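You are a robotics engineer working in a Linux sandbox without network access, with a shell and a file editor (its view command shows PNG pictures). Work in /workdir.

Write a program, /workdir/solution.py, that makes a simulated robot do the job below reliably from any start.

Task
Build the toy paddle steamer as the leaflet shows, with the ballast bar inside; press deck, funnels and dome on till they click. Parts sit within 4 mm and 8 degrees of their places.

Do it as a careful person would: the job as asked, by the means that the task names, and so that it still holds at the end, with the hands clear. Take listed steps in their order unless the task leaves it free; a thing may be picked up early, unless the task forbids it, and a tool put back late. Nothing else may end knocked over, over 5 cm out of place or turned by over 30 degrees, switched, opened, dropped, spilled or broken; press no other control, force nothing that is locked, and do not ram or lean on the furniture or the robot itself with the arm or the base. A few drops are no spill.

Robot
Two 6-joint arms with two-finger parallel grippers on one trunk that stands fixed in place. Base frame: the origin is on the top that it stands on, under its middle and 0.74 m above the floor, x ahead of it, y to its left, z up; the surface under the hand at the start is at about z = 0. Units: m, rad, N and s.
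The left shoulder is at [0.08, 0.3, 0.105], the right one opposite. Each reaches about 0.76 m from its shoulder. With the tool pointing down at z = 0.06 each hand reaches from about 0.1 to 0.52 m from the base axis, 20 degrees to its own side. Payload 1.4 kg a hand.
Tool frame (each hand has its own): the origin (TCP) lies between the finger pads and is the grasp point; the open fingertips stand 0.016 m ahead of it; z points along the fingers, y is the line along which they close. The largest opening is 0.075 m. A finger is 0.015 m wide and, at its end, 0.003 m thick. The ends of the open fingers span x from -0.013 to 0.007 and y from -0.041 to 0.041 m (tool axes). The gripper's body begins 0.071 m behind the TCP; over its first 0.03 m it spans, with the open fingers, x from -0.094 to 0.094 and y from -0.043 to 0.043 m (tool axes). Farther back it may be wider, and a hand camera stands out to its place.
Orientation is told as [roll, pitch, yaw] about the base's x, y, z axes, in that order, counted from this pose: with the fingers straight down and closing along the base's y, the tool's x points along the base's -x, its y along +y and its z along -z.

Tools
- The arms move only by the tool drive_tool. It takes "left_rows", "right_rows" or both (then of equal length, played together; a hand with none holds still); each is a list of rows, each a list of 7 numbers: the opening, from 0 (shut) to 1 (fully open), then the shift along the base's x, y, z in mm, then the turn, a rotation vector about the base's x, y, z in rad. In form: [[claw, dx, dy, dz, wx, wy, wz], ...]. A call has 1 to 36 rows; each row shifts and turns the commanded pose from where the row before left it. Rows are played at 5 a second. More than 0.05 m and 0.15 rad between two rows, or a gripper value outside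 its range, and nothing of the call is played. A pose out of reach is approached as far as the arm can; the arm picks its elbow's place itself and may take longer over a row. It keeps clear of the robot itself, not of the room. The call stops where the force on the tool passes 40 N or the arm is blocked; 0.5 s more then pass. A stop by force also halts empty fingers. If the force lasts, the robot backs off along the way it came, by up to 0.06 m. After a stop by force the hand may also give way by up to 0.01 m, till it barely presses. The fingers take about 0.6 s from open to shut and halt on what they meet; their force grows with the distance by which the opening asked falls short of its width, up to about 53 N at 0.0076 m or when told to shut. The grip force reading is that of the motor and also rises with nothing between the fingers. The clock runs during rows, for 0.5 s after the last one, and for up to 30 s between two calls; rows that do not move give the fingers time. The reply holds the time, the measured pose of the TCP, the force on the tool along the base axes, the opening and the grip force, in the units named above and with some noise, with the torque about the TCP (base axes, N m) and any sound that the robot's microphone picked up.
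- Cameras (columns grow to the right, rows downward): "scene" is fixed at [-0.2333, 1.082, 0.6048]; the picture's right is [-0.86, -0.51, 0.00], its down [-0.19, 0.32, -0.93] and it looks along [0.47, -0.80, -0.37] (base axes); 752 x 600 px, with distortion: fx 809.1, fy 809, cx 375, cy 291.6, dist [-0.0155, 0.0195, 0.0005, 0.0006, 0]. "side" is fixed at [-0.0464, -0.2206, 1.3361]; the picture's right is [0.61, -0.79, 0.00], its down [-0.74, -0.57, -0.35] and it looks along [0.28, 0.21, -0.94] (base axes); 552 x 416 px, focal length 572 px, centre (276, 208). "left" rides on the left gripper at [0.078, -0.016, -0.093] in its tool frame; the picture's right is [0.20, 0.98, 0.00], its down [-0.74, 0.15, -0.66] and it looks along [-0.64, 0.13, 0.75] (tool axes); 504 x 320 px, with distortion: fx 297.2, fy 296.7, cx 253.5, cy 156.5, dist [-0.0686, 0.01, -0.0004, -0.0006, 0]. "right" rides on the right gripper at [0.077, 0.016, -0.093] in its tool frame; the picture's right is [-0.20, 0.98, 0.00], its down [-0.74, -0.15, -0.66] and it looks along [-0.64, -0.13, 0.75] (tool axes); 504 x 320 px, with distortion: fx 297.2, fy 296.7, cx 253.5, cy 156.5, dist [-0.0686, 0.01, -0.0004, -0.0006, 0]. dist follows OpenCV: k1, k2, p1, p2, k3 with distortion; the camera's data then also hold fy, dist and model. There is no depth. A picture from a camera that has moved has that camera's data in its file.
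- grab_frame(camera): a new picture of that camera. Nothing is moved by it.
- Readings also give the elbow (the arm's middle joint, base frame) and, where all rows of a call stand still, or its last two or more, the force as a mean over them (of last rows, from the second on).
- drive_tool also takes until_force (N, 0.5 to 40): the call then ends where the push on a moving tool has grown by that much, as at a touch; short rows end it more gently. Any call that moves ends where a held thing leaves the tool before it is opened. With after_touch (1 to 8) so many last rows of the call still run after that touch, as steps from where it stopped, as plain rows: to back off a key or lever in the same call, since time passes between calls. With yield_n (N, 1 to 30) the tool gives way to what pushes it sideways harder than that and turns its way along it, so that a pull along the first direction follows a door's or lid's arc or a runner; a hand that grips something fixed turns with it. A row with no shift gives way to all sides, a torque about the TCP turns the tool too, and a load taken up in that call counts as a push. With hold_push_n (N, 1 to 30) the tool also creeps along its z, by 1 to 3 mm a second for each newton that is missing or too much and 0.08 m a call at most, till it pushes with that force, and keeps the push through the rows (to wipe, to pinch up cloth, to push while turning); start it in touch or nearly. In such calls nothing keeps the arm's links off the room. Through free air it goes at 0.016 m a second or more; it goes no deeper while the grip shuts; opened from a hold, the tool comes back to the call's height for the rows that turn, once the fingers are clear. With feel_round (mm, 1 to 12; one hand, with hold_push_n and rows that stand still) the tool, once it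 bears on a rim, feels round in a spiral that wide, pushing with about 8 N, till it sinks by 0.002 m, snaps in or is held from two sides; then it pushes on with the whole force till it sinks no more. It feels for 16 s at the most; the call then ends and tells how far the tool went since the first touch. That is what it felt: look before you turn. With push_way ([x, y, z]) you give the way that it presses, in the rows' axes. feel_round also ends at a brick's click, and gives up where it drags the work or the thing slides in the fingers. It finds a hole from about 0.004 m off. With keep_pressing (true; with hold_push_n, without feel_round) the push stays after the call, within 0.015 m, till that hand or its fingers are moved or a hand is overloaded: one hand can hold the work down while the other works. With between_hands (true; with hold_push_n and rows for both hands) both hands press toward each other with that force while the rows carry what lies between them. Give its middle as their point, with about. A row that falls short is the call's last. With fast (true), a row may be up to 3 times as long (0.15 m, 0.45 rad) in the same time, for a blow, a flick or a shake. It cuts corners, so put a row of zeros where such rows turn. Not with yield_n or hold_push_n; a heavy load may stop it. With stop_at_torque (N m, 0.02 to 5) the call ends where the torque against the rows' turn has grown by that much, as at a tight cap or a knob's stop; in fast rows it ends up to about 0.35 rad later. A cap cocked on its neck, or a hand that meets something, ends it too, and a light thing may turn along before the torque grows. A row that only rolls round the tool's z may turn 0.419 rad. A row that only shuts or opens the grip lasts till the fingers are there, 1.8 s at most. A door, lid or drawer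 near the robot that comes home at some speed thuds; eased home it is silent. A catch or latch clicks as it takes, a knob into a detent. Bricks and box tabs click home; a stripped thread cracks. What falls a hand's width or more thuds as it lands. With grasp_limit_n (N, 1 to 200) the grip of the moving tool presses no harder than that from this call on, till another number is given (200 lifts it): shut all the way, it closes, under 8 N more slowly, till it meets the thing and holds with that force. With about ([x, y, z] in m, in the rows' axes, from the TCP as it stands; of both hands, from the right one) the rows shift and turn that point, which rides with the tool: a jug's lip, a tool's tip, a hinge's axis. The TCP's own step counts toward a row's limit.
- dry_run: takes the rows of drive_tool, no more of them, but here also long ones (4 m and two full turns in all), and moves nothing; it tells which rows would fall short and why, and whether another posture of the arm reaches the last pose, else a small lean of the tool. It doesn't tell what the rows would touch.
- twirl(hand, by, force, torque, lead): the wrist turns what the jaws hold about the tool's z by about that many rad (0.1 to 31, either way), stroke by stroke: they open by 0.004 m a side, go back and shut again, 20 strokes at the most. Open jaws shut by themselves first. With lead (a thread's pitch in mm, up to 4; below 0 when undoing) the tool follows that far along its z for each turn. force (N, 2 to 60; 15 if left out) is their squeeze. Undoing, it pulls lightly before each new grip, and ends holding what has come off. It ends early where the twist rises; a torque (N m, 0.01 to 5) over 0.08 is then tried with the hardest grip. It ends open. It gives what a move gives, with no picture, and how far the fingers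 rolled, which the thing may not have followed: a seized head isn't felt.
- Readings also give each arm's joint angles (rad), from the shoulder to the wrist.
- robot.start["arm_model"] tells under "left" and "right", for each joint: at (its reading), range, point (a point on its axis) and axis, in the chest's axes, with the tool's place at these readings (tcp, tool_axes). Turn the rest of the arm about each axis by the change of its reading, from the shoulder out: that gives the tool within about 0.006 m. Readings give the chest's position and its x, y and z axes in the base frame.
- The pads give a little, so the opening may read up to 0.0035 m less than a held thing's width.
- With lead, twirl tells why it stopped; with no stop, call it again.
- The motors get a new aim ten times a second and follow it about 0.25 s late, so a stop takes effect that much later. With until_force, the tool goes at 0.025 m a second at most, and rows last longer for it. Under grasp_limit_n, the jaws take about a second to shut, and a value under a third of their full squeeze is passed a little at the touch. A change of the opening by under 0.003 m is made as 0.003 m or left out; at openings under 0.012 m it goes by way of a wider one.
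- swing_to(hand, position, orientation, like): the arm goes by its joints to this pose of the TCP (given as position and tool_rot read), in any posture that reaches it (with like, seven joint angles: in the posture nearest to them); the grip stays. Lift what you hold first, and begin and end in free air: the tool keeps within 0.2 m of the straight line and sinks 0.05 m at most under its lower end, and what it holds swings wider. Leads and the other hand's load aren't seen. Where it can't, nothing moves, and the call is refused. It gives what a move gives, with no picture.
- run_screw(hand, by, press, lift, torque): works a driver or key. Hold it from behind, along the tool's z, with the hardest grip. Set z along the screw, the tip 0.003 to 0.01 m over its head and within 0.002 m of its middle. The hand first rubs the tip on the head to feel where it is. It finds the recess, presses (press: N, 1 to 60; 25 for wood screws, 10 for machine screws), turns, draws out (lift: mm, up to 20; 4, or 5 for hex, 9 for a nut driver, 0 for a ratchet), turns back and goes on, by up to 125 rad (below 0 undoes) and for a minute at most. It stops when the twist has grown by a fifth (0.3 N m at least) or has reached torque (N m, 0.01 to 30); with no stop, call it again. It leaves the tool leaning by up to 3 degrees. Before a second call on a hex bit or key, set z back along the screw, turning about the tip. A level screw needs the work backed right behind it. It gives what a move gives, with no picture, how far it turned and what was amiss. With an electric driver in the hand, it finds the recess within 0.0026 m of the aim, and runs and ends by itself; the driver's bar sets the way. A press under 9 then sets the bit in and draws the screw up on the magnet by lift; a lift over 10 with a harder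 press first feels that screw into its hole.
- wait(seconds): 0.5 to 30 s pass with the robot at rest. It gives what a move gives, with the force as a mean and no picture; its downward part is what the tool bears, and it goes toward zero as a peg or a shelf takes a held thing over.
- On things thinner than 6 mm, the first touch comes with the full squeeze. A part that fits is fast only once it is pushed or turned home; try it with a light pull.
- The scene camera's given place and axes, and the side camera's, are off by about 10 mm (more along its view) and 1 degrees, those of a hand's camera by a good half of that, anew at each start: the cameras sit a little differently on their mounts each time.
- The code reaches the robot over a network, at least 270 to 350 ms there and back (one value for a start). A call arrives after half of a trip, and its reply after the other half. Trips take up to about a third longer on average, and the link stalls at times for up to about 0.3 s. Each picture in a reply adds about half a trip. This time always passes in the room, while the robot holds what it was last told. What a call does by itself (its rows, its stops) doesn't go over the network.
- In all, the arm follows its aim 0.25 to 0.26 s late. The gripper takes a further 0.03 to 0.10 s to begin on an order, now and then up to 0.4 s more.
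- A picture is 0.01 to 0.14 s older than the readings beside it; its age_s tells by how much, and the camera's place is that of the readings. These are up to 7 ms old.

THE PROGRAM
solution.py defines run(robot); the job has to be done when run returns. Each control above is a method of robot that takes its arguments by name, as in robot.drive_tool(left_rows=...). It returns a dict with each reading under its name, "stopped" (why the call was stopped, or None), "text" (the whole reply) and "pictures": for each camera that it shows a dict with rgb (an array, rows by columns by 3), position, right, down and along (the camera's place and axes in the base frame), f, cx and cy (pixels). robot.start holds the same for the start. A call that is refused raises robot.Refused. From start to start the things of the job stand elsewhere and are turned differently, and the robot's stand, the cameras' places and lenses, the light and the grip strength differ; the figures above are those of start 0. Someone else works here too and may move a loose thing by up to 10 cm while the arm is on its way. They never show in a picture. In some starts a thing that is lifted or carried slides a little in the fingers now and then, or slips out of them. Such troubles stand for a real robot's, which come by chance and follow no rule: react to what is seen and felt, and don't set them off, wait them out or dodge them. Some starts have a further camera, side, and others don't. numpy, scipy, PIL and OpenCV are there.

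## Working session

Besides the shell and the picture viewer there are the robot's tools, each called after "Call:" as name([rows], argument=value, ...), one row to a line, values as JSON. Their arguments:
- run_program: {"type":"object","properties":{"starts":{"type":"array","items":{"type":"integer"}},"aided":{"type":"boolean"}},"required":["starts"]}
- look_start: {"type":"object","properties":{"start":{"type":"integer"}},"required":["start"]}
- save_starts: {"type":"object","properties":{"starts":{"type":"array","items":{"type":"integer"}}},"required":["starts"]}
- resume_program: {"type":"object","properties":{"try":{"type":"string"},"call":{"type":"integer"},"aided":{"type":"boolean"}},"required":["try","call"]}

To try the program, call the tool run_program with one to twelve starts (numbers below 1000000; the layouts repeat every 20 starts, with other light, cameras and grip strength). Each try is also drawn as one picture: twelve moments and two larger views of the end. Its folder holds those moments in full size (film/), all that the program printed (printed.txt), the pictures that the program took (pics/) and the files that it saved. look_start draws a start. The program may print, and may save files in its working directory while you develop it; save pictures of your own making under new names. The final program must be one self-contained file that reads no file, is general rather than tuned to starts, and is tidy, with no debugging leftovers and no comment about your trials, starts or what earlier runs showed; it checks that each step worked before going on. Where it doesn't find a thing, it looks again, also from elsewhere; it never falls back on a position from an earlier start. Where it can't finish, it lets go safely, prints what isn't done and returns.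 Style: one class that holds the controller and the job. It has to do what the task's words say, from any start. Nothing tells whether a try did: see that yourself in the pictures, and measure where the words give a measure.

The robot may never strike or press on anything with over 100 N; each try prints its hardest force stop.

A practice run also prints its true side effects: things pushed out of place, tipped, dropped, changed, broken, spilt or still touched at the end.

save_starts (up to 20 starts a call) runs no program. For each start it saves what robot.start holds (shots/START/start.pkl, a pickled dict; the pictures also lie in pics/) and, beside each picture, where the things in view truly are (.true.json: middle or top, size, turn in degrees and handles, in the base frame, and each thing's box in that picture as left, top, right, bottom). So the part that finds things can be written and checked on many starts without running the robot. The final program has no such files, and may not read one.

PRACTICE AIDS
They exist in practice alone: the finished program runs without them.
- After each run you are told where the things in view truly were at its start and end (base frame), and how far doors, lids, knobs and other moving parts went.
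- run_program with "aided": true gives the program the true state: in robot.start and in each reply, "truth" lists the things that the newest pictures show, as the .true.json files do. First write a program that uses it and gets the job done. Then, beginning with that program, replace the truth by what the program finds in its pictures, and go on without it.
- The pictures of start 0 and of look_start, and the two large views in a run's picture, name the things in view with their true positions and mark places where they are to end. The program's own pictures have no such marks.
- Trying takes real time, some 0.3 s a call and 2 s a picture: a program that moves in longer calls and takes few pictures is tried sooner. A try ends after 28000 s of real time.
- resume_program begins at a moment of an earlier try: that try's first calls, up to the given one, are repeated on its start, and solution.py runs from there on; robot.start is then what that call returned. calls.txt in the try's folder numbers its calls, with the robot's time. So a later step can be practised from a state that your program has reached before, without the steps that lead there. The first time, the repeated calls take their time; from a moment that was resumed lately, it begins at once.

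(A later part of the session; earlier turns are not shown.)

Call:
run_program(starts=[160,161,164,165,166,167,168,169,170,171,174,178], aided=true)

```text
start 160: the program ran to its end; ended at 1468 s after 762 calls; force stops 0; side effects: none; picture: runs/031_start160/film.png
truly, at the start (base frame, m): ballast bar middle [0.252, 0.201, 0.017], turned -133.0 degrees; paddle wheel middle [0.27, 0.279, 0.036], turned -90.0 degrees; toy cabin middle [0.376, 0.301, 0.023], turned -105.0 degrees; cabin roof middle [0.465, -0.12, 0.03], turned -90.0 degrees; toy wheelhouse middle [0.195, -0.141, 0.024], turned 127.0 degrees; toy lifebuoy middle [0.218, -0.215, 0.014], turned -42.0 degrees; toy barrel middle [0.424, -0.235, 0.022], turned 51.0 degrees; toy mast middle [0.275, -0.11, 0.049], turned -90.0 degrees; toy deck middle [0.465, 0.315, 0.04], turned -90.0 degrees; toy funnel middle [0.456, 0.179, 0.02], turned 143.0 degrees; toy funnel middle [0.433, 0.114, 0.02], turned 11.0 degrees; wheelhouse dome middle [0.513, -0.241, 0.018], turned 46.0 degrees; grey work board middle [0.365, 0.08, 0.02], turned -90.0 degrees; toy hull middle [0.345, 0.081, 0.037], turned -90.0 degrees; paddle steamer leaflet middle [0.615, 0.093, 0.133], turned -90.0 degrees; yellow t-shirt middle [0.324, 0.614, 0.032], its own corners (two of the hem, then the upper outer ends) [[0.235, 0.606, 0.002], [0.309, 0.619, 0.001], [0.368, 0.516, 0.001], [0.265, 0.69, 0.001]], the middle of its top edge [0.411, 0.591, 0.002], 22% lying open
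truly, at the end (base frame, m): ballast bar middle [0.341, 0.09, 0.023], turned -90.0 degrees; paddle wheel middle [0.34, 0.215, 0.043], turned -90.0 degrees; toy cabin middle [0.341, 0.085, 0.063], turned -90.0 degrees; cabin roof middle [0.341, 0.085, 0.088], turned -89.0 degrees; toy wheelhouse middle [0.342, 0.049, 0.105], turned 91.0 degrees; toy lifebuoy middle [0.341, 0.16, 0.054], turned 94.0 degrees; toy barrel middle [0.342, 0.016, 0.062], turned -8.0 degrees; toy mast middle [0.342, -0.027, 0.087], turned 61.0 degrees; toy deck middle [0.341, 0.09, 0.068], turned -90.0 degrees; toy funnel middle [0.341, 0.124, 0.108], turned 75.0 degrees; toy funnel middle [0.341, 0.084, 0.108], turned 179.0 degrees; wheelhouse dome middle [0.342, 0.049, 0.125], turned 167.0 degrees; yellow t-shirt middle [0.324, 0.614, 0.032], its own corners (two of the hem, then the upper outer ends) [[0.235, 0.606, 0.002], [0.309, 0.619, 0.001], [0.368, 0.516, 0.001], [0.265, 0.69, 0.001]], the middle of its top edge [0.411, 0.591, 0.002], 22% lying open; toy hull middle [0.341, 0.085, 0.037], turned -90.0 degrees; grey work board middle [0.365, 0.08, 0.02], turned -90.0 degrees
The steamer is built.
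calls 762 real 2622 cpu 100 sim 1467.6 MB 343

start 161: the program ran to its end; ended at 2826 s after 1479 calls; force stops 0; side effects: none; picture: runs/031_start161/film.png
truly, at the start (base frame, m): ballast bar middle [0.411, 0.377, 0.017], turned 155.0 degrees; paddle wheel middle [0.22, 0.329, 0.036], turned -90.0 degrees; toy cabin middle [0.189, 0.443, 0.023], turned 118.0 degrees; cabin roof middle [0.415, -0.07, 0.03], turned -90.0 degrees; toy wheelhouse middle [0.284, -0.193, 0.028], turned 83.0 degrees; toy lifebuoy middle [0.152, -0.229, 0.01], turned 20.0 degrees; toy barrel middle [0.342, -0.203, 0.022], turned 156.0 degrees; toy mast middle [0.225, -0.06, 0.049], turned -90.0 degrees; toy deck middle [0.454, 0.451, 0.04], turned 175.0 degrees; toy funnel middle [0.397, 0.026, 0.02], turned 37.0 degrees; toy funnel middle [0.437, 0.145, 0.02], turned -95.0 degrees; wheelhouse dome middle [0.461, -0.237, 0.016], turned 97.0 degrees; grey work board middle [0.315, 0.13, 0.02], turned -90.0 degrees; toy hull middle [0.295, 0.131, 0.037], turned -90.0 degrees; paddle steamer leaflet middle [0.573, 0.107, 0.133], turned -90.0 degrees; yellow t-shirt middle [0.274, 0.664, 0.032], its own corners (two of the hem, then the upper outer ends) [[0.185, 0.656, 0.002], [0.259, 0.669, 0.001], [0.318, 0.566, 0.001], [0.215, 0.74, 0.001]], the middle of its top edge [0.361, 0.641, 0.002], 22% lying open
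truly, at the end (base frame, m): ballast bar middle [0.296, 0.133, 0.023], turned 87.0 degrees; paddle wheel middle [0.3, 0.256, 0.043], turned -92.0 degrees; toy cabin middle [0.296, 0.128, 0.063], turned -92.0 degrees; cabin roof middle [0.296, 0.128, 0.088], turned -92.0 degrees; toy wheelhouse middle [0.296, 0.092, 0.105], turned 178.0 degrees; toy lifebuoy middle [0.299, 0.202, 0.054], turned 151.0 degrees; toy barrel middle [0.294, 0.059, 0.062], turned -130.0 degrees; toy mast middle [0.293, 0.015, 0.087], turned 58.0 degrees; toy deck middle [0.296, 0.133, 0.068], turned -92.0 degrees; toy funnel middle [0.298, 0.167, 0.108], turned -106.0 degrees; toy funnel middle [0.296, 0.127, 0.108], turned -122.0 degrees; wheelhouse dome middle [0.296, 0.092, 0.125], turned -81.0 degrees; yellow t-shirt middle [0.274, 0.664, 0.032], its own corners (two of the hem, then the upper outer ends) [[0.185, 0.656, 0.002], [0.259, 0.669, 0.001], [0.318, 0.566, 0.001], [0.215, 0.74, 0.001]], the middle of its top edge [0.361, 0.641, 0.002], 22% lying open; grey work board middle [0.316, 0.129, 0.02], turned -90.0 degrees; toy hull middle [0.296, 0.127, 0.037], turned -92.0 degrees
Mishap: the left arm stopped: stopped in row 10 (left hand): the held thing left the tool; the commanded pose is now the measured one
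Mishap: the roof does not go into its place
Mishap: the roof does not go into its place
Mishap: the left arm stopped: stopped in row 11 (left hand): the held thing left the tool; the commanded pose is now the measured one
The steamer is built.
calls 1479 real 4793 cpu 180 sim 2825.4 MB 339

start 164: the program ran to its end; ended at 1372 s after 730 calls; force stops 0; side effects: none; picture: runs/031_start164/film.png
truly, at the start (base frame, m): ballast bar middle [0.206, 0.197, 0.017], turned -105.0 degrees; paddle wheel middle [0.22, 0.279, 0.036], turned -90.0 degrees; toy cabin middle [0.275, 0.382, 0.023], turned 85.0 degrees; cabin roof middle [0.415, -0.12, 0.03], turned -90.0 degrees; toy wheelhouse middle [0.197, -0.247, 0.028], turned 178.0 degrees; toy lifebuoy middle [0.258, -0.295, 0.01], turned -159.0 degrees; toy barrel middle [0.151, -0.232, 0.013], turned 31.0 degrees; toy mast middle [0.225, -0.11, 0.049], turned -90.0 degrees; toy deck middle [0.415, 0.315, 0.04], turned -90.0 degrees; toy funnel middle [0.371, -0.208, 0.02], turned -144.0 degrees; toy funnel middle [0.387, -0.03, 0.02], turned -161.0 degrees; wheelhouse dome middle [0.474, -0.262, 0.015], turned 51.0 degrees; paddle steamer leaflet middle [0.569, 0.191, 0.133], turned -91.0 degrees; grey work board middle [0.315, 0.08, 0.02], turned -90.0 degrees; toy hull middle [0.295, 0.081, 0.037], turned -90.0 degrees; yellow t-shirt middle [0.274, 0.614, 0.032], its own corners (two of the hem, then the upper outer ends) [[0.185, 0.606, 0.002], [0.259, 0.619, 0.001], [0.318, 0.516, 0.001], [0.215, 0.69, 0.001]], the middle of its top edge [0.361, 0.591, 0.002], 22% lying open
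truly, at the end (base frame, m): ballast bar middle [0.298, 0.092, 0.023], turned -93.0 degrees; paddle wheel middle [0.305, 0.216, 0.043], turned -93.0 degrees; toy cabin middle [0.298, 0.086, 0.063], turned -93.0 degrees; cabin roof middle [0.298, 0.087, 0.088], turned -93.0 degrees; toy wheelhouse middle [0.296, 0.052, 0.105], turned 177.0 degrees; toy lifebuoy middle [0.301, 0.161, 0.054], turned -78.0 degrees; toy barrel middle [0.294, 0.018, 0.062], turned -17.0 degrees; toy mast middle [0.292, -0.026, 0.087], turned -78.0 degrees; toy deck middle [0.298, 0.092, 0.068], turned -93.0 degrees; toy funnel middle [0.297, 0.086, 0.108], turned -122.0 degrees; toy funnel middle [0.299, 0.126, 0.108], turned 169.0 degrees; wheelhouse dome middle [0.296, 0.052, 0.125], turned 152.0 degrees; yellow t-shirt middle [0.274, 0.614, 0.032], its own corners (two of the hem, then the upper outer ends) [[0.185, 0.606, 0.002], [0.259, 0.619, 0.001], [0.318, 0.516, 0.001], [0.215, 0.69, 0.001]], the middle of its top edge [0.361, 0.591, 0.002], 22% lying open; paddle steamer leaflet middle [0.569, 0.191, 0.133], turned -91.0 degrees; grey work board middle [0.315, 0.08, 0.02], turned -90.0 degrees; toy hull middle [0.298, 0.086, 0.037], turned -93.0 degrees
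Mishap: the left arm stopped: stopped in row 7 (left hand): the held thing left the tool; the commanded pose is now the measured one
The steamer is built.
calls 730 real 2339 cpu 100 sim 1371.9 MB 335

start 165: the program ran to its end; ended at 1315 s after 664 calls; force stops 0; side effects: none; picture: runs/031_start165/film.png
truly, at the start (base frame, m): ballast bar middle [0.282, 0.226, 0.017], turned -25.0 degrees; paddle wheel middle [0.27, 0.129, 0.036], turned -90.0 degrees; toy cabin middle [0.225, -0.006, 0.023], turned -73.0 degrees; cabin roof middle [0.465, -0.27, 0.03], turned -90.0 degrees; toy wheelhouse middle [0.414, -0.409, 0.028], turned -169.0 degrees; toy lifebuoy middle [0.256, -0.405, 0.014], turned 149.0 degrees; toy barrel middle [0.293, -0.347, 0.022], turned 74.0 degrees; toy mast middle [0.275, -0.26, 0.049], turned -90.0 degrees; toy deck middle [0.427, 0.205, 0.04], turned -14.0 degrees; toy funnel middle [0.447, -0.185, 0.02], turned -99.0 degrees; toy funnel middle [0.392, -0.271, 0.02], turned -178.0 degrees; wheelhouse dome middle [0.349, -0.403, 0.018], turned -122.0 degrees; yellow t-shirt middle [0.324, 0.464, 0.032], its own corners (two of the hem, then the upper outer ends) [[0.235, 0.456, 0.002], [0.309, 0.469, 0.001], [0.368, 0.366, 0.001], [0.265, 0.54, 0.001]], the middle of its top edge [0.411, 0.441, 0.002], 22% lying open; toy hull middle [0.345, -0.069, 0.037], turned -90.0 degrees; grey work board middle [0.365, -0.07, 0.02], turned -90.0 degrees; paddle steamer leaflet middle [0.615, -0.07, 0.133], turned -90.0 degrees
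truly, at the end (base frame, m): ballast bar middle [0.343, -0.062, 0.023], turned -90.0 degrees; paddle wheel middle [0.344, 0.062, 0.043], turned -90.0 degrees; toy cabin middle [0.344, -0.067, 0.063], turned -90.0 degrees; cabin roof middle [0.344, -0.067, 0.088], turned -90.0 degrees; toy wheelhouse middle [0.344, -0.103, 0.105], turned -90.0 degrees; toy lifebuoy middle [0.343, 0.007, 0.054], turned -135.0 degrees; toy barrel middle [0.343, -0.136, 0.062], turned -136.0 degrees; toy mast middle [0.344, -0.18, 0.087], turned 58.0 degrees; toy deck middle [0.344, -0.062, 0.068], turned -90.0 degrees; toy funnel middle [0.343, -0.028, 0.108], turned -166.0 degrees; toy funnel middle [0.344, -0.068, 0.108], turned -60.0 degrees; wheelhouse dome middle [0.344, -0.103, 0.125], turned -77.0 degrees; yellow t-shirt middle [0.324, 0.464, 0.032], its own corners (two of the hem, then the upper outer ends) [[0.235, 0.456, 0.002], [0.309, 0.469, 0.001], [0.368, 0.366, 0.001], [0.265, 0.54, 0.001]], the middle of its top edge [0.411, 0.441, 0.002], 22% lying open; toy hull middle [0.344, -0.067, 0.037], turned -90.0 degrees
The steamer is built.
calls 664 real 2292 cpu 96 sim 1314.6 MB 341

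start 166: the program ran to its end; ended at 1628 s after 808 calls; force stops 0; side effects: none; picture: runs/031_start166/film.png
truly, at the start (base frame, m): ballast bar middle [0.423, 0.18, 0.017], turned 98.0 degrees; paddle wheel middle [0.22, 0.179, 0.036], turned -90.0 degrees; toy cabin middle [0.148, 0.295, 0.02], turned 99.0 degrees; cabin roof middle [0.415, -0.22, 0.03], turned -90.0 degrees; toy wheelhouse middle [0.434, -0.403, 0.023], turned -104.0 degrees; toy lifebuoy middle [0.179, -0.354, 0.014], turned -147.0 degrees; toy barrel middle [0.176, 0.066, 0.022], turned -75.0 degrees; toy mast middle [0.225, -0.21, 0.049], turned -90.0 degrees; toy deck middle [0.332, 0.279, 0.04], turned 112.0 degrees; toy funnel middle [0.369, 0.073, 0.02], turned 53.0 degrees; toy funnel middle [0.364, -0.104, 0.02], turned -97.0 degrees; wheelhouse dome middle [0.322, -0.376, 0.018], turned 167.0 degrees; yellow t-shirt middle [0.274, 0.514, 0.032], its own corners (two of the hem, then the upper outer ends) [[0.185, 0.506, 0.002], [0.259, 0.519, 0.001], [0.318, 0.416, 0.001], [0.215, 0.59, 0.001]], the middle of its top edge [0.361, 0.491, 0.002], 22% lying open; toy hull middle [0.295, -0.019, 0.037], turned -90.0 degrees; brown work board middle [0.502, -0.14, -0.087], turned -90.0 degrees; grey work board middle [0.315, -0.02, 0.02], turned -90.0 degrees
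truly, at the end (base frame, m): ballast bar middle [0.295, -0.012, 0.023], turned -91.0 degrees; paddle wheel middle [0.295, 0.112, 0.043], turned -90.0 degrees; toy cabin middle [0.295, -0.017, 0.063], turned -90.0 degrees; cabin roof middle [0.294, -0.017, 0.088], turned -92.0 degrees; toy wheelhouse middle [0.293, -0.053, 0.105], turned 88.0 degrees; toy lifebuoy middle [0.295, 0.056, 0.054], turned -26.0 degrees; toy barrel middle [0.294, -0.086, 0.062], turned -91.0 degrees; toy mast middle [0.294, -0.131, 0.087], turned -62.0 degrees; toy deck middle [0.295, -0.013, 0.068], turned -91.0 degrees; toy funnel middle [0.295, -0.019, 0.108], turned -72.0 degrees; toy funnel middle [0.295, 0.021, 0.108], turned 29.0 degrees; wheelhouse dome middle [0.293, -0.053, 0.125], turned 0.0 degrees; yellow t-shirt middle [0.274, 0.514, 0.032], its own corners (two of the hem, then the upper outer ends) [[0.185, 0.506, 0.002], [0.259, 0.519, 0.001], [0.318, 0.416, 0.001], [0.215, 0.59, 0.001]], the middle of its top edge [0.361, 0.491, 0.002], 22% lying open
Mishap: the rear funnel is not between the fingers
The steamer is built.
calls 808 real 2874 cpu 116 sim 1627.7 MB 335

start 167: the program ran to its end; ended at 1558 s after 778 calls; force stops 0; side effects: none; picture: runs/031_start167/film.png
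truly, at the start (base frame, m): ballast bar middle [0.195, 0.387, 0.01], turned 99.0 degrees; paddle wheel middle [0.27, 0.229, 0.036], turned -90.0 degrees; toy cabin middle [0.474, 0.26, 0.023], turned 99.0 degrees; cabin roof middle [0.465, -0.17, 0.03], turned -90.0 degrees; toy wheelhouse middle [0.195, -0.179, 0.023], turned -169.0 degrees; toy lifebuoy middle [0.379, -0.338, 0.011], turned -13.0 degrees; toy barrel middle [0.292, -0.299, 0.022], turned 124.0 degrees; toy mast middle [0.275, -0.16, 0.049], turned -90.0 degrees; toy deck middle [0.201, 0.096, 0.038], turned -46.0 degrees; toy funnel middle [0.464, -0.02, 0.02], turned 169.0 degrees; toy funnel middle [0.334, -0.264, 0.02], turned -63.0 degrees; wheelhouse dome middle [0.503, -0.298, 0.018], turned 5.0 degrees; grey work board middle [0.365, 0.03, 0.02], turned -90.0 degrees; yellow t-shirt middle [0.324, 0.564, 0.032], its own corners (two of the hem, then the upper outer ends) [[0.235, 0.556, 0.002], [0.309, 0.569, 0.001], [0.368, 0.466, 0.001], [0.265, 0.64, 0.001]], the middle of its top edge [0.411, 0.541, 0.002], 22% lying open; toy hull middle [0.345, 0.031, 0.037], turned -90.0 degrees; paddle steamer leaflet middle [0.624, -0.035, 0.133], turned -90.0 degrees
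truly, at the end (base frame, m): ballast bar middle [0.345, 0.044, 0.023], turned -90.0 degrees; paddle wheel middle [0.345, 0.167, 0.043], turned -89.0 degrees; toy cabin middle [0.345, 0.038, 0.063], turned -90.0 degrees; cabin roof middle [0.345, 0.039, 0.088], turned -90.0 degrees; toy wheelhouse middle [0.345, 0.003, 0.105], turned -91.0 degrees; toy lifebuoy middle [0.344, 0.112, 0.054], turned 165.0 degrees; toy barrel middle [0.344, -0.031, 0.062], turned 63.0 degrees; toy mast middle [0.344, -0.075, 0.087], turned 74.0 degrees; toy deck middle [0.345, 0.043, 0.068], turned -90.0 degrees; toy funnel middle [0.345, 0.077, 0.108], turned -150.0 degrees; toy funnel middle [0.345, 0.037, 0.108], turned 169.0 degrees; wheelhouse dome middle [0.345, 0.003, 0.125], turned 34.0 degrees; yellow t-shirt middle [0.324, 0.564, 0.032], its own corners (two of the hem, then the upper outer ends) [[0.235, 0.556, 0.002], [0.309, 0.569, 0.001], [0.368, 0.466, 0.001], [0.265, 0.64, 0.001]], the middle of its top edge [0.411, 0.541, 0.002], 22% lying open
Mishap: the wheelhouse is not where it was
The steamer is built.
calls 778 real 2785 cpu 106 sim 1558.3 MB 335

start 168: the program ran to its end; ended at 1447 s after 744 calls; force stops 0; side effects: none; picture: runs/031_start168/film.png
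truly, at the start (base frame, m): ballast bar middle [0.216, 0.323, 0.017], turned -69.0 degrees; paddle wheel middle [0.22, 0.179, 0.036], turned -90.0 degrees; toy cabin middle [0.324, 0.224, 0.023], turned 107.0 degrees; cabin roof middle [0.415, -0.22, 0.03], turned -90.0 degrees; toy wheelhouse middle [0.349, -0.361, 0.028], turned 158.0 degrees; toy lifebuoy middle [0.212, -0.375, 0.014], turned 59.0 degrees; toy barrel middle [0.258, -0.262, 0.022], turned -54.0 degrees; toy mast middle [0.225, -0.21, 0.049], turned -90.0 degrees; toy deck middle [0.434, 0.312, 0.04], turned -98.0 degrees; toy funnel middle [0.425, -0.034, 0.02], turned -172.0 degrees; toy funnel middle [0.416, -0.116, 0.02], turned -23.0 degrees; wheelhouse dome middle [0.426, -0.386, 0.016], turned -156.0 degrees; yellow t-shirt middle [0.274, 0.514, 0.032], its own corners (two of the hem, then the upper outer ends) [[0.185, 0.506, 0.002], [0.259, 0.519, 0.001], [0.318, 0.416, 0.001], [0.215, 0.59, 0.001]], the middle of its top edge [0.361, 0.491, 0.002], 22% lying open; toy hull middle [0.295, -0.019, 0.037], turned -90.0 degrees; paddle steamer leaflet middle [0.57, -0.039, 0.133], turned -90.0 degrees; grey work board middle [0.315, -0.02, 0.02], turned -90.0 degrees
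truly, at the end (base frame, m): ballast bar middle [0.291, -0.01, 0.023], turned -91.0 degrees; paddle wheel middle [0.29, 0.114, 0.043], turned -90.0 degrees; toy cabin middle [0.291, -0.015, 0.063], turned -90.0 degrees; cabin roof middle [0.291, -0.015, 0.088], turned -89.0 degrees; toy wheelhouse middle [0.292, -0.051, 0.105], turned -180.0 degrees; toy lifebuoy middle [0.291, 0.059, 0.054], turned -16.0 degrees; toy barrel middle [0.291, -0.084, 0.062], turned 97.0 degrees; toy mast middle [0.291, -0.128, 0.087], turned 148.0 degrees; toy deck middle [0.291, -0.01, 0.068], turned -90.0 degrees; toy funnel middle [0.291, 0.024, 0.108], turned 59.0 degrees; toy funnel middle [0.291, -0.016, 0.108], turned -32.0 degrees; wheelhouse dome middle [0.292, -0.051, 0.125], turned -3.0 degrees; yellow t-shirt middle [0.274, 0.514, 0.032], its own corners (two of the hem, then the upper outer ends) [[0.185, 0.506, 0.002], [0.259, 0.519, 0.001], [0.318, 0.416, 0.001], [0.215, 0.59, 0.001]], the middle of its top edge [0.361, 0.491, 0.002], 22% lying open
The steamer is built.
calls 744 real 2612 cpu 98 sim 1446.6 MB 328

start 169: the program ran to its end; ended at 1286 s after 673 calls; force stops 0; side effects: none; picture: runs/031_start169/film.png
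truly, at the start (base frame, m): ballast bar middle [0.232, 0.13, 0.017], turned 19.0 degrees; paddle wheel middle [0.27, 0.229, 0.036], turned -90.0 degrees; toy cabin middle [0.311, 0.341, 0.023], turned 51.0 degrees; cabin roof middle [0.465, -0.17, 0.03], turned -90.0 degrees; toy wheelhouse middle [0.533, -0.33, 0.024], turned 38.0 degrees; toy lifebuoy middle [0.207, -0.339, 0.01], turned 18.0 degrees; toy barrel middle [0.232, -0.226, 0.022], turned -141.0 degrees; toy mast middle [0.275, -0.16, 0.049], turned -90.0 degrees; toy deck middle [0.438, 0.258, 0.04], turned 81.0 degrees; toy funnel middle [0.555, -0.227, 0.011], turned 103.0 degrees; toy funnel middle [0.454, -0.018, 0.02], turned -133.0 degrees; wheelhouse dome middle [0.285, -0.281, 0.018], turned -32.0 degrees; grey work board middle [0.365, 0.03, 0.02], turned -90.0 degrees; yellow t-shirt middle [0.324, 0.564, 0.032], its own corners (two of the hem, then the upper outer ends) [[0.235, 0.556, 0.002], [0.309, 0.569, 0.001], [0.368, 0.466, 0.001], [0.265, 0.64, 0.001]], the middle of its top edge [0.411, 0.541, 0.002], 22% lying open; toy hull middle [0.345, 0.031, 0.037], turned -90.0 degrees; paddle steamer leaflet middle [0.615, 0.03, 0.133], turned -90.0 degrees
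truly, at the end (base frame, m): ballast bar middle [0.345, 0.038, 0.023], turned 89.0 degrees; paddle wheel middle [0.346, 0.163, 0.043], turned -90.0 degrees; toy cabin middle [0.345, 0.034, 0.063], turned -90.0 degrees; cabin roof middle [0.345, 0.034, 0.088], turned -90.0 degrees; toy wheelhouse middle [0.346, -0.002, 0.105], turned 90.0 degrees; toy lifebuoy middle [0.346, 0.107, 0.054], turned 138.0 degrees; toy barrel middle [0.345, -0.036, 0.062], turned -170.0 degrees; toy mast middle [0.345, -0.08, 0.087], turned -134.0 degrees; toy deck middle [0.345, 0.038, 0.068], turned -90.0 degrees; toy funnel middle [0.345, 0.032, 0.108], turned -76.0 degrees; toy funnel middle [0.345, 0.072, 0.108], turned 152.0 degrees; wheelhouse dome middle [0.346, -0.002, 0.125], turned -61.0 degrees; yellow t-shirt middle [0.324, 0.564, 0.032], its own corners (two of the hem, then the upper outer ends) [[0.235, 0.556, 0.002], [0.309, 0.569, 0.001], [0.368, 0.466, 0.001], [0.265, 0.64, 0.001]], the middle of its top edge [0.411, 0.541, 0.002], 22% lying open
The steamer is built.
calls 673 real 2272 cpu 90 sim 1286.2 MB 340

start 170: the program ran to its end; ended at 1603 s after 823 calls; force stops 0; side effects: none; picture: runs/031_start170/film.png
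truly, at the start (base frame, m): ballast bar middle [0.236, 0.444, 0.017], turned -80.0 degrees; paddle wheel middle [0.27, 0.329, 0.036], turned -90.0 degrees; toy cabin middle [0.339, 0.444, 0.023], turned 89.0 degrees; cabin roof middle [0.465, -0.07, 0.03], turned -90.0 degrees; toy wheelhouse middle [0.32, -0.177, 0.028], turned -138.0 degrees; toy lifebuoy middle [0.211, -0.241, 0.01], turned -94.0 degrees; toy barrel middle [0.204, -0.172, 0.013], turned -84.0 degrees; toy mast middle [0.275, -0.06, 0.049], turned -90.0 degrees; toy deck middle [0.48, 0.434, 0.04], turned -166.0 degrees; toy funnel middle [0.323, -0.067, 0.02], turned 135.0 degrees; toy funnel middle [0.479, 0.021, 0.02], turned 148.0 degrees; wheelhouse dome middle [0.461, -0.241, 0.015], turned 70.0 degrees; grey work board middle [0.365, 0.13, 0.02], turned -90.0 degrees; toy hull middle [0.345, 0.131, 0.037], turned -90.0 degrees; paddle steamer leaflet middle [0.619, 0.109, 0.133], turned -91.0 degrees; yellow t-shirt middle [0.324, 0.664, 0.032], its own corners (two of the hem, then the upper outer ends) [[0.235, 0.656, 0.002], [0.309, 0.669, 0.001], [0.368, 0.566, 0.001], [0.265, 0.74, 0.001]], the middle of its top edge [0.411, 0.641, 0.002], 22% lying open
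truly, at the end (base frame, m): ballast bar middle [0.352, 0.143, 0.023], turned 85.0 degrees; paddle wheel middle [0.359, 0.267, 0.043], turned -93.0 degrees; toy cabin middle [0.352, 0.138, 0.063], turned -94.0 degrees; cabin roof middle [0.352, 0.138, 0.088], turned -94.0 degrees; toy wheelhouse middle [0.35, 0.103, 0.105], turned -94.0 degrees; toy lifebuoy middle [0.357, 0.212, 0.054], turned 23.0 degrees; toy barrel middle [0.347, 0.069, 0.062], turned 153.0 degrees; toy mast middle [0.344, 0.026, 0.087], turned -79.0 degrees; toy deck middle [0.352, 0.143, 0.068], turned -94.0 degrees; toy funnel middle [0.355, 0.177, 0.108], turned -108.0 degrees; toy funnel middle [0.352, 0.137, 0.108], turned -154.0 degrees; wheelhouse dome middle [0.35, 0.103, 0.125], turned -113.0 degrees; yellow t-shirt middle [0.324, 0.664, 0.032], its own corners (two of the hem, then the upper outer ends) [[0.235, 0.656, 0.002], [0.309, 0.669, 0.001], [0.368, 0.566, 0.001], [0.265, 0.74, 0.001]], the middle of its top edge [0.411, 0.641, 0.002], 22% lying open; toy hull middle [0.352, 0.138, 0.037], turned -94.0 degrees; grey work board middle [0.365, 0.13, 0.02], turned -90.0 degrees
The steamer is built.
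calls 823 real 3095 cpu 106 sim 1602.7 MB 337

start 171: the program ran to its end; ended at 1470 s after 751 calls; force stops 0; side effects: none; picture: runs/031_start171/film.png
truly, at the start (base frame, m): ballast bar middle [0.268, 0.213, 0.017], turned -96.0 degrees; paddle wheel middle [0.22, 0.129, 0.036], turned -90.0 degrees; toy cabin middle [0.158, 0.019, 0.022], turned -120.0 degrees; cabin roof middle [0.415, -0.27, 0.03], turned -90.0 degrees; toy wheelhouse middle [0.461, -0.452, 0.019], turned -163.0 degrees; toy lifebuoy middle [0.15, -0.416, 0.01], turned 22.0 degrees; toy barrel middle [0.394, -0.443, 0.013], turned 153.0 degrees; toy mast middle [0.225, -0.26, 0.049], turned -90.0 degrees; toy deck middle [0.422, 0.244, 0.04], turned 105.0 degrees; toy funnel middle [0.37, -0.14, 0.02], turned 121.0 degrees; toy funnel middle [0.383, -0.097, 0.02], turned 153.0 degrees; wheelhouse dome middle [0.236, -0.408, 0.018], turned -26.0 degrees; yellow t-shirt middle [0.274, 0.464, 0.032], its own corners (two of the hem, then the upper outer ends) [[0.185, 0.456, 0.002], [0.259, 0.469, 0.001], [0.318, 0.366, 0.001], [0.215, 0.54, 0.001]], the middle of its top edge [0.361, 0.441, 0.002], 22% lying open; toy hull middle [0.295, -0.069, 0.037], turned -90.0 degrees; grey work board middle [0.315, -0.07, 0.02], turned -90.0 degrees; paddle steamer leaflet middle [0.565, -0.07, 0.133], turned -90.0 degrees
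truly, at the end (base frame, m): ballast bar middle [0.292, -0.059, 0.023], turned -90.0 degrees; paddle wheel middle [0.291, 0.065, 0.043], turned -89.0 degrees; toy cabin middle [0.292, -0.064, 0.063], turned -90.0 degrees; cabin roof middle [0.292, -0.064, 0.088], turned -89.0 degrees; toy wheelhouse middle [0.293, -0.1, 0.105], turned 1.0 degrees; toy lifebuoy middle [0.291, 0.01, 0.054], turned 172.0 degrees; toy barrel middle [0.293, -0.133, 0.062], turned -12.0 degrees; toy mast middle [0.294, -0.177, 0.087], turned 46.0 degrees; toy deck middle [0.292, -0.059, 0.068], turned -89.0 degrees; toy funnel middle [0.293, -0.065, 0.108], turned -89.0 degrees; toy funnel middle [0.292, -0.025, 0.108], turned 142.0 degrees; wheelhouse dome middle [0.293, -0.1, 0.125], turned 65.0 degrees; yellow t-shirt middle [0.274, 0.464, 0.032], its own corners (two of the hem, then the upper outer ends) [[0.185, 0.456, 0.002], [0.259, 0.469, 0.001], [0.318, 0.366, 0.001], [0.215, 0.54, 0.001]], the middle of its top edge [0.361, 0.441, 0.002], 22% lying open; toy hull middle [0.293, -0.065, 0.037], turned -89.0 degrees; grey work board middle [0.315, -0.07, 0.02], turned -90.0 degrees
Mishap: the right arm stopped: stopped in row 6 (right hand): the arm was blocked; the commanded pose is now the measured one
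The steamer is built.
calls 751 real 2426 cpu 108 sim 1470.3 MB 340

start 174: the program ran to its end; ended at 1427 s after 738 calls; force stops 0; side effects: none; picture: runs/031_start174/film.png
truly, at the start (base frame, m): ballast bar middle [0.208, 0.307, 0.015], turned 71.0 degrees; paddle wheel middle [0.27, 0.229, 0.036], turned -90.0 degrees; toy cabin middle [0.364, 0.347, 0.023], turned 1.0 degrees; cabin roof middle [0.465, -0.17, 0.03], turned -90.0 degrees; toy wheelhouse middle [0.349, -0.324, 0.028], turned -73.0 degrees; toy lifebuoy middle [0.212, -0.21, 0.013], turned 122.0 degrees; toy barrel middle [0.242, -0.278, 0.022], turned -147.0 degrees; toy mast middle [0.275, -0.16, 0.049], turned -90.0 degrees; toy deck middle [0.446, 0.206, 0.04], turned -100.0 degrees; toy funnel middle [0.498, -0.262, 0.02], turned 105.0 degrees; toy funnel middle [0.384, -0.161, 0.02], turned 75.0 degrees; wheelhouse dome middle [0.411, -0.272, 0.018], turned -166.0 degrees; grey work board middle [0.365, 0.03, 0.02], turned -90.0 degrees; paddle steamer leaflet middle [0.625, 0.103, 0.133], turned -90.0 degrees; yellow t-shirt middle [0.324, 0.564, 0.032], its own corners (two of the hem, then the upper outer ends) [[0.235, 0.556, 0.002], [0.309, 0.569, 0.001], [0.368, 0.466, 0.001], [0.265, 0.64, 0.001]], the middle of its top edge [0.411, 0.541, 0.002], 22% lying open; toy hull middle [0.345, 0.031, 0.037], turned -90.0 degrees
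truly, at the end (base frame, m): ballast bar middle [0.341, 0.042, 0.023], turned -90.0 degrees; paddle wheel middle [0.339, 0.167, 0.043], turned -89.0 degrees; toy cabin middle [0.341, 0.037, 0.063], turned -89.0 degrees; cabin roof middle [0.342, 0.038, 0.088], turned -89.0 degrees; toy wheelhouse middle [0.342, 0.002, 0.105], turned 1.0 degrees; toy lifebuoy middle [0.341, 0.111, 0.054], turned -35.0 degrees; toy barrel middle [0.342, -0.032, 0.062], turned -101.0 degrees; toy mast middle [0.343, -0.076, 0.087], turned -30.0 degrees; toy deck middle [0.342, 0.042, 0.068], turned -89.0 degrees; toy funnel middle [0.341, 0.076, 0.108], turned -32.0 degrees; toy funnel middle [0.342, 0.036, 0.108], turned -47.0 degrees; wheelhouse dome middle [0.342, 0.002, 0.125], turned -179.0 degrees; yellow t-shirt middle [0.324, 0.564, 0.032], its own corners (two of the hem, then the upper outer ends) [[0.235, 0.556, 0.002], [0.309, 0.569, 0.001], [0.368, 0.466, 0.001], [0.265, 0.64, 0.001]], the middle of its top edge [0.411, 0.541, 0.002], 22% lying open
The steamer is built.
calls 738 real 2656 cpu 94 sim 1426.6 MB 341

start 178: the program ran to its end; ended at 1457 s after 723 calls; force stops 0; side effects: none; picture: runs/031_start178/film.png
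truly, at the start (base frame, m): ballast bar middle [0.22, 0.323, 0.017], turned -111.0 degrees; paddle wheel middle [0.27, 0.229, 0.036], turned -90.0 degrees; toy cabin middle [0.234, 0.095, 0.023], turned 31.0 degrees; cabin roof middle [0.465, -0.17, 0.03], turned -90.0 degrees; toy wheelhouse middle [0.23, -0.195, 0.028], turned -74.0 degrees; toy lifebuoy middle [0.412, -0.271, 0.014], turned -166.0 degrees; toy barrel middle [0.441, -0.364, 0.01], turned 4.0 degrees; toy mast middle [0.275, -0.16, 0.049], turned -90.0 degrees; toy deck middle [0.511, 0.338, 0.04], turned -144.0 degrees; toy funnel middle [0.471, -0.013, 0.02], turned -143.0 degrees; toy funnel middle [0.487, -0.267, 0.02], turned 129.0 degrees; wheelhouse dome middle [0.304, -0.277, 0.018], turned -177.0 degrees; grey work board middle [0.365, 0.03, 0.02], turned -90.0 degrees; yellow t-shirt middle [0.324, 0.564, 0.032], its own corners (two of the hem, then the upper outer ends) [[0.235, 0.556, 0.002], [0.309, 0.569, 0.001], [0.368, 0.466, 0.001], [0.265, 0.64, 0.001]], the middle of its top edge [0.411, 0.541, 0.002], 22% lying open; toy hull middle [0.345, 0.031, 0.037], turned -90.0 degrees; paddle steamer leaflet middle [0.615, 0.03, 0.133], turned -90.0 degrees
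truly, at the end (base frame, m): ballast bar middle [0.345, 0.041, 0.023], turned 89.0 degrees; paddle wheel middle [0.346, 0.165, 0.043], turned 90.0 degrees; toy cabin middle [0.346, 0.036, 0.063], turned -90.0 degrees; cabin roof middle [0.346, 0.036, 0.088], turned -90.0 degrees; toy wheelhouse middle [0.346, 0.001, 0.105], turned -1.0 degrees; toy lifebuoy middle [0.346, 0.111, 0.054], turned 73.0 degrees; toy barrel middle [0.345, -0.032, 0.062], turned 16.0 degrees; toy mast middle [0.345, -0.077, 0.087], turned -89.0 degrees; toy deck middle [0.346, 0.041, 0.068], turned -91.0 degrees; toy funnel middle [0.346, 0.035, 0.108], turned -179.0 degrees; toy funnel middle [0.346, 0.075, 0.108], turned 166.0 degrees; wheelhouse dome middle [0.346, 0.001, 0.125], turned 137.0 degrees; yellow t-shirt middle [0.324, 0.564, 0.032], its own corners (two of the hem, then the upper outer ends) [[0.235, 0.556, 0.002], [0.309, 0.569, 0.001], [0.368, 0.466, 0.001], [0.265, 0.64, 0.001]], the middle of its top edge [0.411, 0.541, 0.002], 22% lying open
The steamer is built.
calls 723 real 2550 cpu 96 sim 1457.1 MB 339
```

```bash
cd /workdir/dev; export OMP_NUM_THREADS=1; awk '/> mount roof/{f=1} /> mount rear/{f=0} f' ../runs/031_start161/log.txt | grep -v -e "look" -e line_up -e recognise -e glide -e set_opening -e "sink" | cut -c1-150 | sed 's/  */ /g'
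```

```text
> mount roof #366 t=761
 > locate roof #366 t=761
 examine roof #373x7 True [415.7 -71. 28.8] y-90 t0 truth [415. -70. 30.] y-90 t0 est-true [ 0.7 -1. -1.2]
 plan roof #375x2 left cost 2.03 w52 tilt 20 stop None
 > pick_up roof #375 t=779
 > carry left deck #390 t=810
 !! 391 stopped in row 10 (left hand): the held thing left the tool; the commanded pose is now the measured one ['stopped in row 10 (left hand): the
 EXC drive left RuntimeError('the left arm stopped: stopped in row 10 (left hand): the held thing left the tool; the commanded pose is now the meas
> recover #391 t=814
 > clear_off #391 t=814
 > fall_in_step left #393 t=820
 > fall_in_step right #395 t=822
 > locate roof #396 t=823
 examine roof #402x6 False unknown
 > survey #402 t=833
 examine roof #431x6 True [322.4 -27.9 50.3] y-59 t33 truth [318. -20. 40.] y-59 t149 est-true [ 4.4 -7.9 10.3]
 > check_boat #431 t=907
> mount roof #446 t=949
 > locate roof #446 t=949
 examine roof #453x7 True [321.9 -27.9 48.9] y-58 t31 truth [318. -20. 40.] y-59 t149 est-true [ 3.9 -7.9 8.9]
 plan roof #455x2 left cost 1.92 w52 tilt 9 stop None
 > pick_up roof #455 t=968
 > carry left deck #465 t=991
 > enter left 0.0215 #466 t=996
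 foot_error roof #478 [ 0.9 0.2 14.5] turn [-54.3 -10.5 1.2] truth [292. 132. 88.] y-90 t177 est-true [ 1.1 -2.4 11.2]
 foot_error roof #478 [ 0.9 0.2 -7. ] turn [-54.3 -10.5 1.2] truth [292. 132. 88.] y-90 t177 est-true [ 1.1 -2.4 11.2]
 foot_error roof #507 [ 2. 0.3 14.1] turn [-41.1 -17.2 0.1] truth [292. 132. 87.] y-90 t177 est-true [ 0.4 -3.5 11.7]
 foot_error roof #507 [ 2. 0.3 -7.4] turn [-41.1 -17.2 0.1] truth [292. 132. 87.] y-90 t177 est-true [ 0.4 -3.5 11.7]
 foot_error roof #523 [-2. -0.2 1. ] turn [-9.3 -9.1 -3. ] truth [292. 135. 97.] y-91 t179 est-true [-0.4 -3.4 11.3]
 foot_error roof #537 [ 1.3 0.2 14.4] turn [-48.7 -26.1 2.7] truth [292. 131. 87.] y-90 t177 est-true [ 0.1 -2.5 11.3]
 foot_error roof #537 [ 1.3 0.2 -7.1] turn [-48.7 -26.1 2.7] truth [292. 131. 87.] y-90 t177 est-true [ 0.1 -2.5 11.3]
 foot_error roof #548 [-3.9 0.2 1. ] turn [-18.2 -8.2 1.1] truth [292. 136. 97.] y-91 t179 est-true [ 0.2 -3.1 11.1]
 foot_error roof #565 [ 1.1 0.1 14.4] turn [-42.5 -22.4 0.4] truth [292. 131. 87.] y-91 t177 est-true [ 0.4 -3. 11.5]
 foot_error roof #565 [ 1.1 0.1 -7.1] turn [-42.5 -22.4 0.4] truth [292. 131. 87.] y-91 t177 est-true [ 0.4 -3. 11.5]
 foot_error roof #577 [-2.9 -1.5 1.2] turn [-10.8 -14. -4.2] truth [291. 135. 97.] y-91 t179 est-true [-0.2 -3.3 11.2]
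 foot_error roof #587 [-4.1 0.4 0.9] turn [-15.8 -5.4 2.9] truth [293. 135. 97.] y-91 t179 est-true [ 0.5 -2.7 11.2]
 foot_error roof #611 [ 0.9 0.3 14.8] turn [-46.7 -8.4 1.8] truth [293. 130. 88.] y-90 t177 est-true [ 0.4 -2.6 11.6]
 foot_error roof #611 [ 0.9 0.3 -6.7] turn [-46.7 -8.4 1.8] truth [293. 130. 88.] y-90 t177 est-true [ 0.4 -2.6 11.6]
 foot_error roof #628 [-0.2 -0.2 15.2] turn [-63.7 -29. 9. ] truth [293. 130. 87.] y-90 t176 est-true [ 0.8 -1.6 11.4]
 foot_error roof #628 [-0.2 -0.2 -6.3] turn [-63.7 -29. 9. ] truth [293. 130. 87.] y-90 t176 est-true [ 0.8 -1.6 11.4]
 foot_error roof #639 [-6. -0.2 0.8] turn [-15.5 -5.6 1.2] truth [293. 136. 97.] y-91 t179 est-true [ 0.8 -2.6 11.1]
 foot_error roof #656 [-3.4 -1.7 1.6] turn [-34.3 -7. -0.9] truth [291. 134. 97.] y-91 t178 est-true [ 1.7 -2.6 11.3]
 foot_error roof #673 [5. 0.5 1.1] turn [-22.7 -6.1 0.5] truth [293. 126. 97.] y-91 t179 est-true [ 1.9 -3. 11.1]
 foot_error roof #684 [ 0. -0.2 15.1] turn [-66.5 -15.3 1.4] truth [293. 130. 88.] y-91 t176 est-true [ 1.6 -2.6 11. ]
 foot_error roof #684 [ 0. -0.2 -6.4] turn [-66.5 -15.3 1.4] truth [293. 130. 88.] y-91 t176 est-true [ 1.6 -2.6 11. ]
 EXC enter left 0.0215 RuntimeError('the roof does not go into its place')
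> recover #685 t=1338
 > clear_off #685 t=1338
 > check_boat #688 t=1348
 > survey #700 t=1371
 > find_parts #712 t=1401
> mount roof #712 t=1401
 > carry left deck #712 t=1401
 > enter left 0.0215 #713 t=1410
 foot_error roof #732 [ 0.8 -0.1 14. ] turn [-47.1 -3.9 3.3] truth [293. 129. 88.] y-91 t177 est-true [ 1.1 -2.1 11. ]
 foot_error roof #732 [ 0.8 -0.1 -7.5] turn [-47.1 -3.9 3.3] truth [293. 129. 88.] y-91 t177 est-true [ 1.1 -2.1 11. ]
 foot_error roof #755 [ 0.5 0. 14.1] turn [-38.3 -20.1 1.8] truth [293. 129. 87.] y-91 t178 est-true [ 1.2 -2.4 11.4]
 foot_error roof #755 [ 0.5 0. -7.4] turn [-38.3 -20.1 1.8] truth [293. 129. 87.] y-91 t178 est-true [ 1.2 -2.4 11.4]
 foot_error roof #768 [2. 0.2 0.7] turn [-12.3 -5.7 1.7] truth [293. 127. 97.] y-91 t179 est-true [ 1.5 -2. 11. ]
 foot_error roof #782 [ 1.3 0. 14.7] turn [-55.2 -20.1 0.9] truth [293. 128. 87.] y-91 t177 est-true [ 1.4 -2.2 11.5]
 foot_error roof #782 [ 1.3 0. -6.8] turn [-55.2 -20.1 0.9] truth [293. 128. 87.] y-91 t177 est-true [ 1.4 -2.2 11.5]
 foot_error roof #800 [ 1.5 -0.1 14.9] turn [-55.9 -28.9 5.6] truth [294. 128. 87.] y-91 t176 est-true [ 0.3 -2.5 11.2]
 foot_error roof #800 [ 1.5 -0.1 -6.6] turn [-55.9 -28.9 5.6] truth [294. 128. 87.] y-91 t176 est-true [ 0.3 -2.5 11.2]
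 foot_error roof #814 [-3.9 -0.8 2.2] turn [-20.2 -19.9 0.7] truth [293. 132. 97.] y-91 t179 est-true [ 1.3 -1.7 11.5]
 foot_error roof #830 [ 0.9 -0.2 15. ] turn [-63.2 -22.5 4.1] truth [294. 128. 87.] y-91 t176 est-true [ 1. -2.7 11.5]
 foot_error roof #830 [ 0.9 -0.2 -6.5] turn [-63.2 -22.5 4.1] truth [294. 128. 87.] y-91 t176 est-true [ 1. -2.7 11.5]
 foot_error roof #840 [-4.7 -0.1 1.1] turn [-24.5 -6. -2.1] truth [294. 133. 97.] y-91 t179 est-true [ 0.9 -3.3 11.1]
 foot_error roof #867 [ 0.1 -0. 14.3] turn [-46.8 -19.9 2.7] truth [294. 127. 87.] y-91 t177 est-true [ 1.4 -1.5 11.4]
 foot_error roof #867 [ 0.1 -0. -7.2] turn [-46.8 -19.9 2.7] truth [294. 127. 87.] y-91 t177 est-true [ 1.4 -1.5 11.4]
 foot_error roof #881 [ 1.1 0. 15. ] turn [-53.3 -38.4 -1. ] truth [294. 127. 87.] y-91 t176 est-true [ 0.9 -2.4 10.9]
 foot_error roof #881 [ 1.1 0. -6.5] turn [-53.3 -38.4 -1. ] truth [294. 127. 87.] y-91 t176 est-true [ 0.9 -2.4 10.9]
 foot_error roof #898 [-3.3 0.9 1.5] turn [-20.2 -11.7 4.6] truth [295. 131. 97.] y-91 t179 est-true [ 1.4 -2.3 11.2]
 foot_error roof #909 [-5. -0.6 1. ] turn [-25.7 -4.1 -1.4] truth [294. 133. 97.] y-91 t178 est-true [ 1. -2.8 11. ]
 foot_error roof #928 [ 0.7 -0.2 15.1] turn [-69.1 -19.9 1.8] truth [294. 127. 87.] y-91 t176 est-true [ 1.8 -2.5 11.5]
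 foot_error roof #928 [ 0.7 -0.2 -6.4] turn [-69.1 -19.9 1.8] truth [294. 127. 87.] y-91 t176 est-true [ 1.8 -2.5 11.5]
 foot_error roof #942 [ 1.3 -0.1 14.7] turn [-60. -15.7 6.6] truth [295. 127. 88.] y-91 t176 est-true [ 0.5 -3.3 10.7]
 foot_error roof #942 [ 1.3 -0.1 -6.8] turn [-60. -15.7 6.6] truth [295. 127. 88.] y-91 t176 est-true [ 0.5 -3.3 10.7]
 EXC enter left 0.0215 RuntimeError('the roof does not go into its place')
> recover #943 t=1768
 > clear_off #943 t=1768
 > check_boat #946 t=1778
 > put_aside left #958 t=1799
 > carry left #958 t=1799
 > set_down left #960 t=1808
 > let_go left #966 t=1818
> mount roof #969 t=1826
 > locate roof #969 t=1826
 examine roof #975x6 True [351.9 393. 15.5] y0 t172 truth [352. 394. 15.] y0 t172 est-true [-0.1 -1. 0.5]
 plan roof #976 left cost 12.51 w52 tilt 2 stop (array([236.7, 430.7, 25.7]), np.float64(-1.0))
 > pick_up roof #976 t=1835
 !! 988 stopped in row 11 (left hand): the held thing left the tool; the commanded pose is now the measured one ['stopped in row 11 (left hand): the
 EXC drive left RuntimeError('the left arm stopped: stopped in row 11 (left hand): the held thing left the tool; the commanded pose is now the meas
> recover #988 t=1862
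 > clear_off #988 t=1862
 > fall_in_step left #990 t=1867
 > fall_in_step right #992 t=1869
 > locate roof #993 t=1870
 examine roof #999x6 True [352.9 393.2 16.2] y1 t172 truth [352. 395. 15.] y1 t172 est-true [ 0.9 -1.8 1.2]
 > check_boat #999 t=1878
> mount roof #1014 t=1918
 > locate roof #1014 t=1918
 examine roof #1021x7 True [352.7 393.4 15.7] y1 t172 truth [352. 395. 15.] y1 t172 est-true [ 0.7 -1.6 0.7]
 plan roof #1022 left cost 13.20 w52 tilt 2 stop (array([226.7, 430.7, 25.7]), np.float64(-1.0))
 > pick_up roof #1022 t=1931
 > carry left #1031 t=1952
 > set_down left #1032 t=1959
 > let_go left #1037 t=1967
> mount roof #1040 t=1973
 > locate roof #1040 t=1973
 examine roof #1046x6 True [224.2 429.2 15.3] y120 t172 truth [224. 430. 15.] y120 t172 est-true [ 0.2 -0.8 0.3]
 plan roof #1047 left cost 8.54 w52 tilt 42 stop (array([ 376. , -177.9, 62.7]), np.float64(0.2))
 > pick_up roof #1047 t=1984
 > carry left #1057 t=2013
 > set_down left #1059 t=2025
 > let_go left #1064 t=2033
> mount roof #1067 t=2041
 > locate roof #1067 t=2041
 examine roof #1074x7 True [ 372.9 -140.1 11.9] y85 t167 truth [ 368. -137. 25.] y85 t12 est-true [ 4.9 -3.1 -13.1]
 plan roof #1075 right cost 16.69 w52 tilt 13 stop (array([315.3, -96.7, 25.7]), np.float64(-1.0))
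 > pick_up roof #1075 t=2053
 > carry right #1086 t=2079
 > set_down right #1087 t=2087
 > let_go right #1095 t=2100
> mount roof #1098 t=2105
 > locate roof #1098 t=2105
 examine roof #1104x6 True [312.7 -97.5 19.2] y-60 t0 truth [312. -96. 20.] y-60 t0 est-true [ 0.7 -1.5 -0.8]
 plan roof #1106x2 left cost 2.59 w52 tilt 10 stop None
 > pick_up roof #1106 t=2124
 > carry left deck #1117 t=2147
 > enter left 0.0215 #1118 t=2151
 foot_error roof #1135 [-0.3 -0.2 3.3] turn [-64.6 1. 1.1] truth [295. 127. 89.] y-91 t4 est-true [ 1.5 -1.3 -1.1]
 > let_go left #1135 t=2175
 inspect roof left #1142x4 None off [-0.4 -0.2 0.9] 2 [295.4 125.6 87.3] y-91 t0 truth [295. 127. 88.] y-91 t0 est-true [ 0.4 -1.4 -0.7]
```

```bash
cd /workdir; for r in 171 166; do echo == $r; grep -B8 -A3 EXC runs/031_start$r/log.txt | cut -c1-170 | head -14; done
```

```text
== 171
 > pick_up rear funnel #425 t=859
  look right #427 hull:0.74/6/218 deck:0.60/6/32 funnel:0.83/2/120 funnel:0.87/3/131
  glide right #428 miss [-1.7  0.8 -4.2 -1.6  2.5  6. ] F[8.3 1.9 0.4] w31.9
  glide right #429 miss [  3.   -1.6   4.3   2.9 -13.3  -2. ] F[ 2.1 -1.1  3.9] w31.9
  look right #430 hull:0.62/2/263 !deck:0.13/8/11 funnel:0.85/2/145 funnel:0.85/4/173
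   !! 432 None ['the right forearm leant on something, up to 5 N']
   !! 433 None ['the right forearm leant on something, up to 6 N']
   !! 434 stopped in row 6 (right hand): the arm was blocked; the commanded pose is now the measured one ['the right forearm leant on something, up to 21 N', 'stops so fa
    EXC drive right RuntimeError('the right arm stopped: stopped in row 6 (right hand): the arm was blocked; the commanded pose is now the measured one')
> recover #434 t=878
 > clear_off #434 t=878
   !! 435 None ['stops so far: 1']
== 166
   recognise rear funnel #414 0.88:81@362,-127
  examine rear funnel #414x6 True [ 359.7 -105.5   20. ] y-171 t90 truth [ 362. -104.   20.] y-170 t90 est-true [-2.3 -1.5 -0. ]
 plan rear funnel #415 right cost 7.09 w22 tilt 18 stop (array([ 243., -291.,   20.]), np.float64(0.0)) [3s]
 > pick_up rear funnel #415 t=860
  look right #417 hull:0.78/6/395 deck:0.72/3/46 barrel:0.83/4/117 cabin:0.91/3/60 roof:0.93/3/99 funnel:0.77/2/125
  glide right #418 miss [-0.6  0.7 -0.2  0.4  4.3  1.9] F[0.4 1.7 1.6] w44.0
  glide right #419 miss [-0.4 -0.5 -1.5 -0.2  2.8  2.8] F[6.9 1.6 1. ] w44.0
  look right #420 hull:0.82/3/455 deck:0.61/3/53 barrel:0.79/5/120 cabin:0.95/1/119 roof:0.92/1/73 !funnel:0.01/0/162
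  EXC pick_up rear funnel RuntimeError('the rear funnel is not between the fingers')
> recover #420 t=874
 > clear_off #420 t=874
  glide right #422 miss [-1.1 -1.4 -0.8 -3.4  2.7 -2.1] F[-6.5 -0.5 -1.9] w44.0
```

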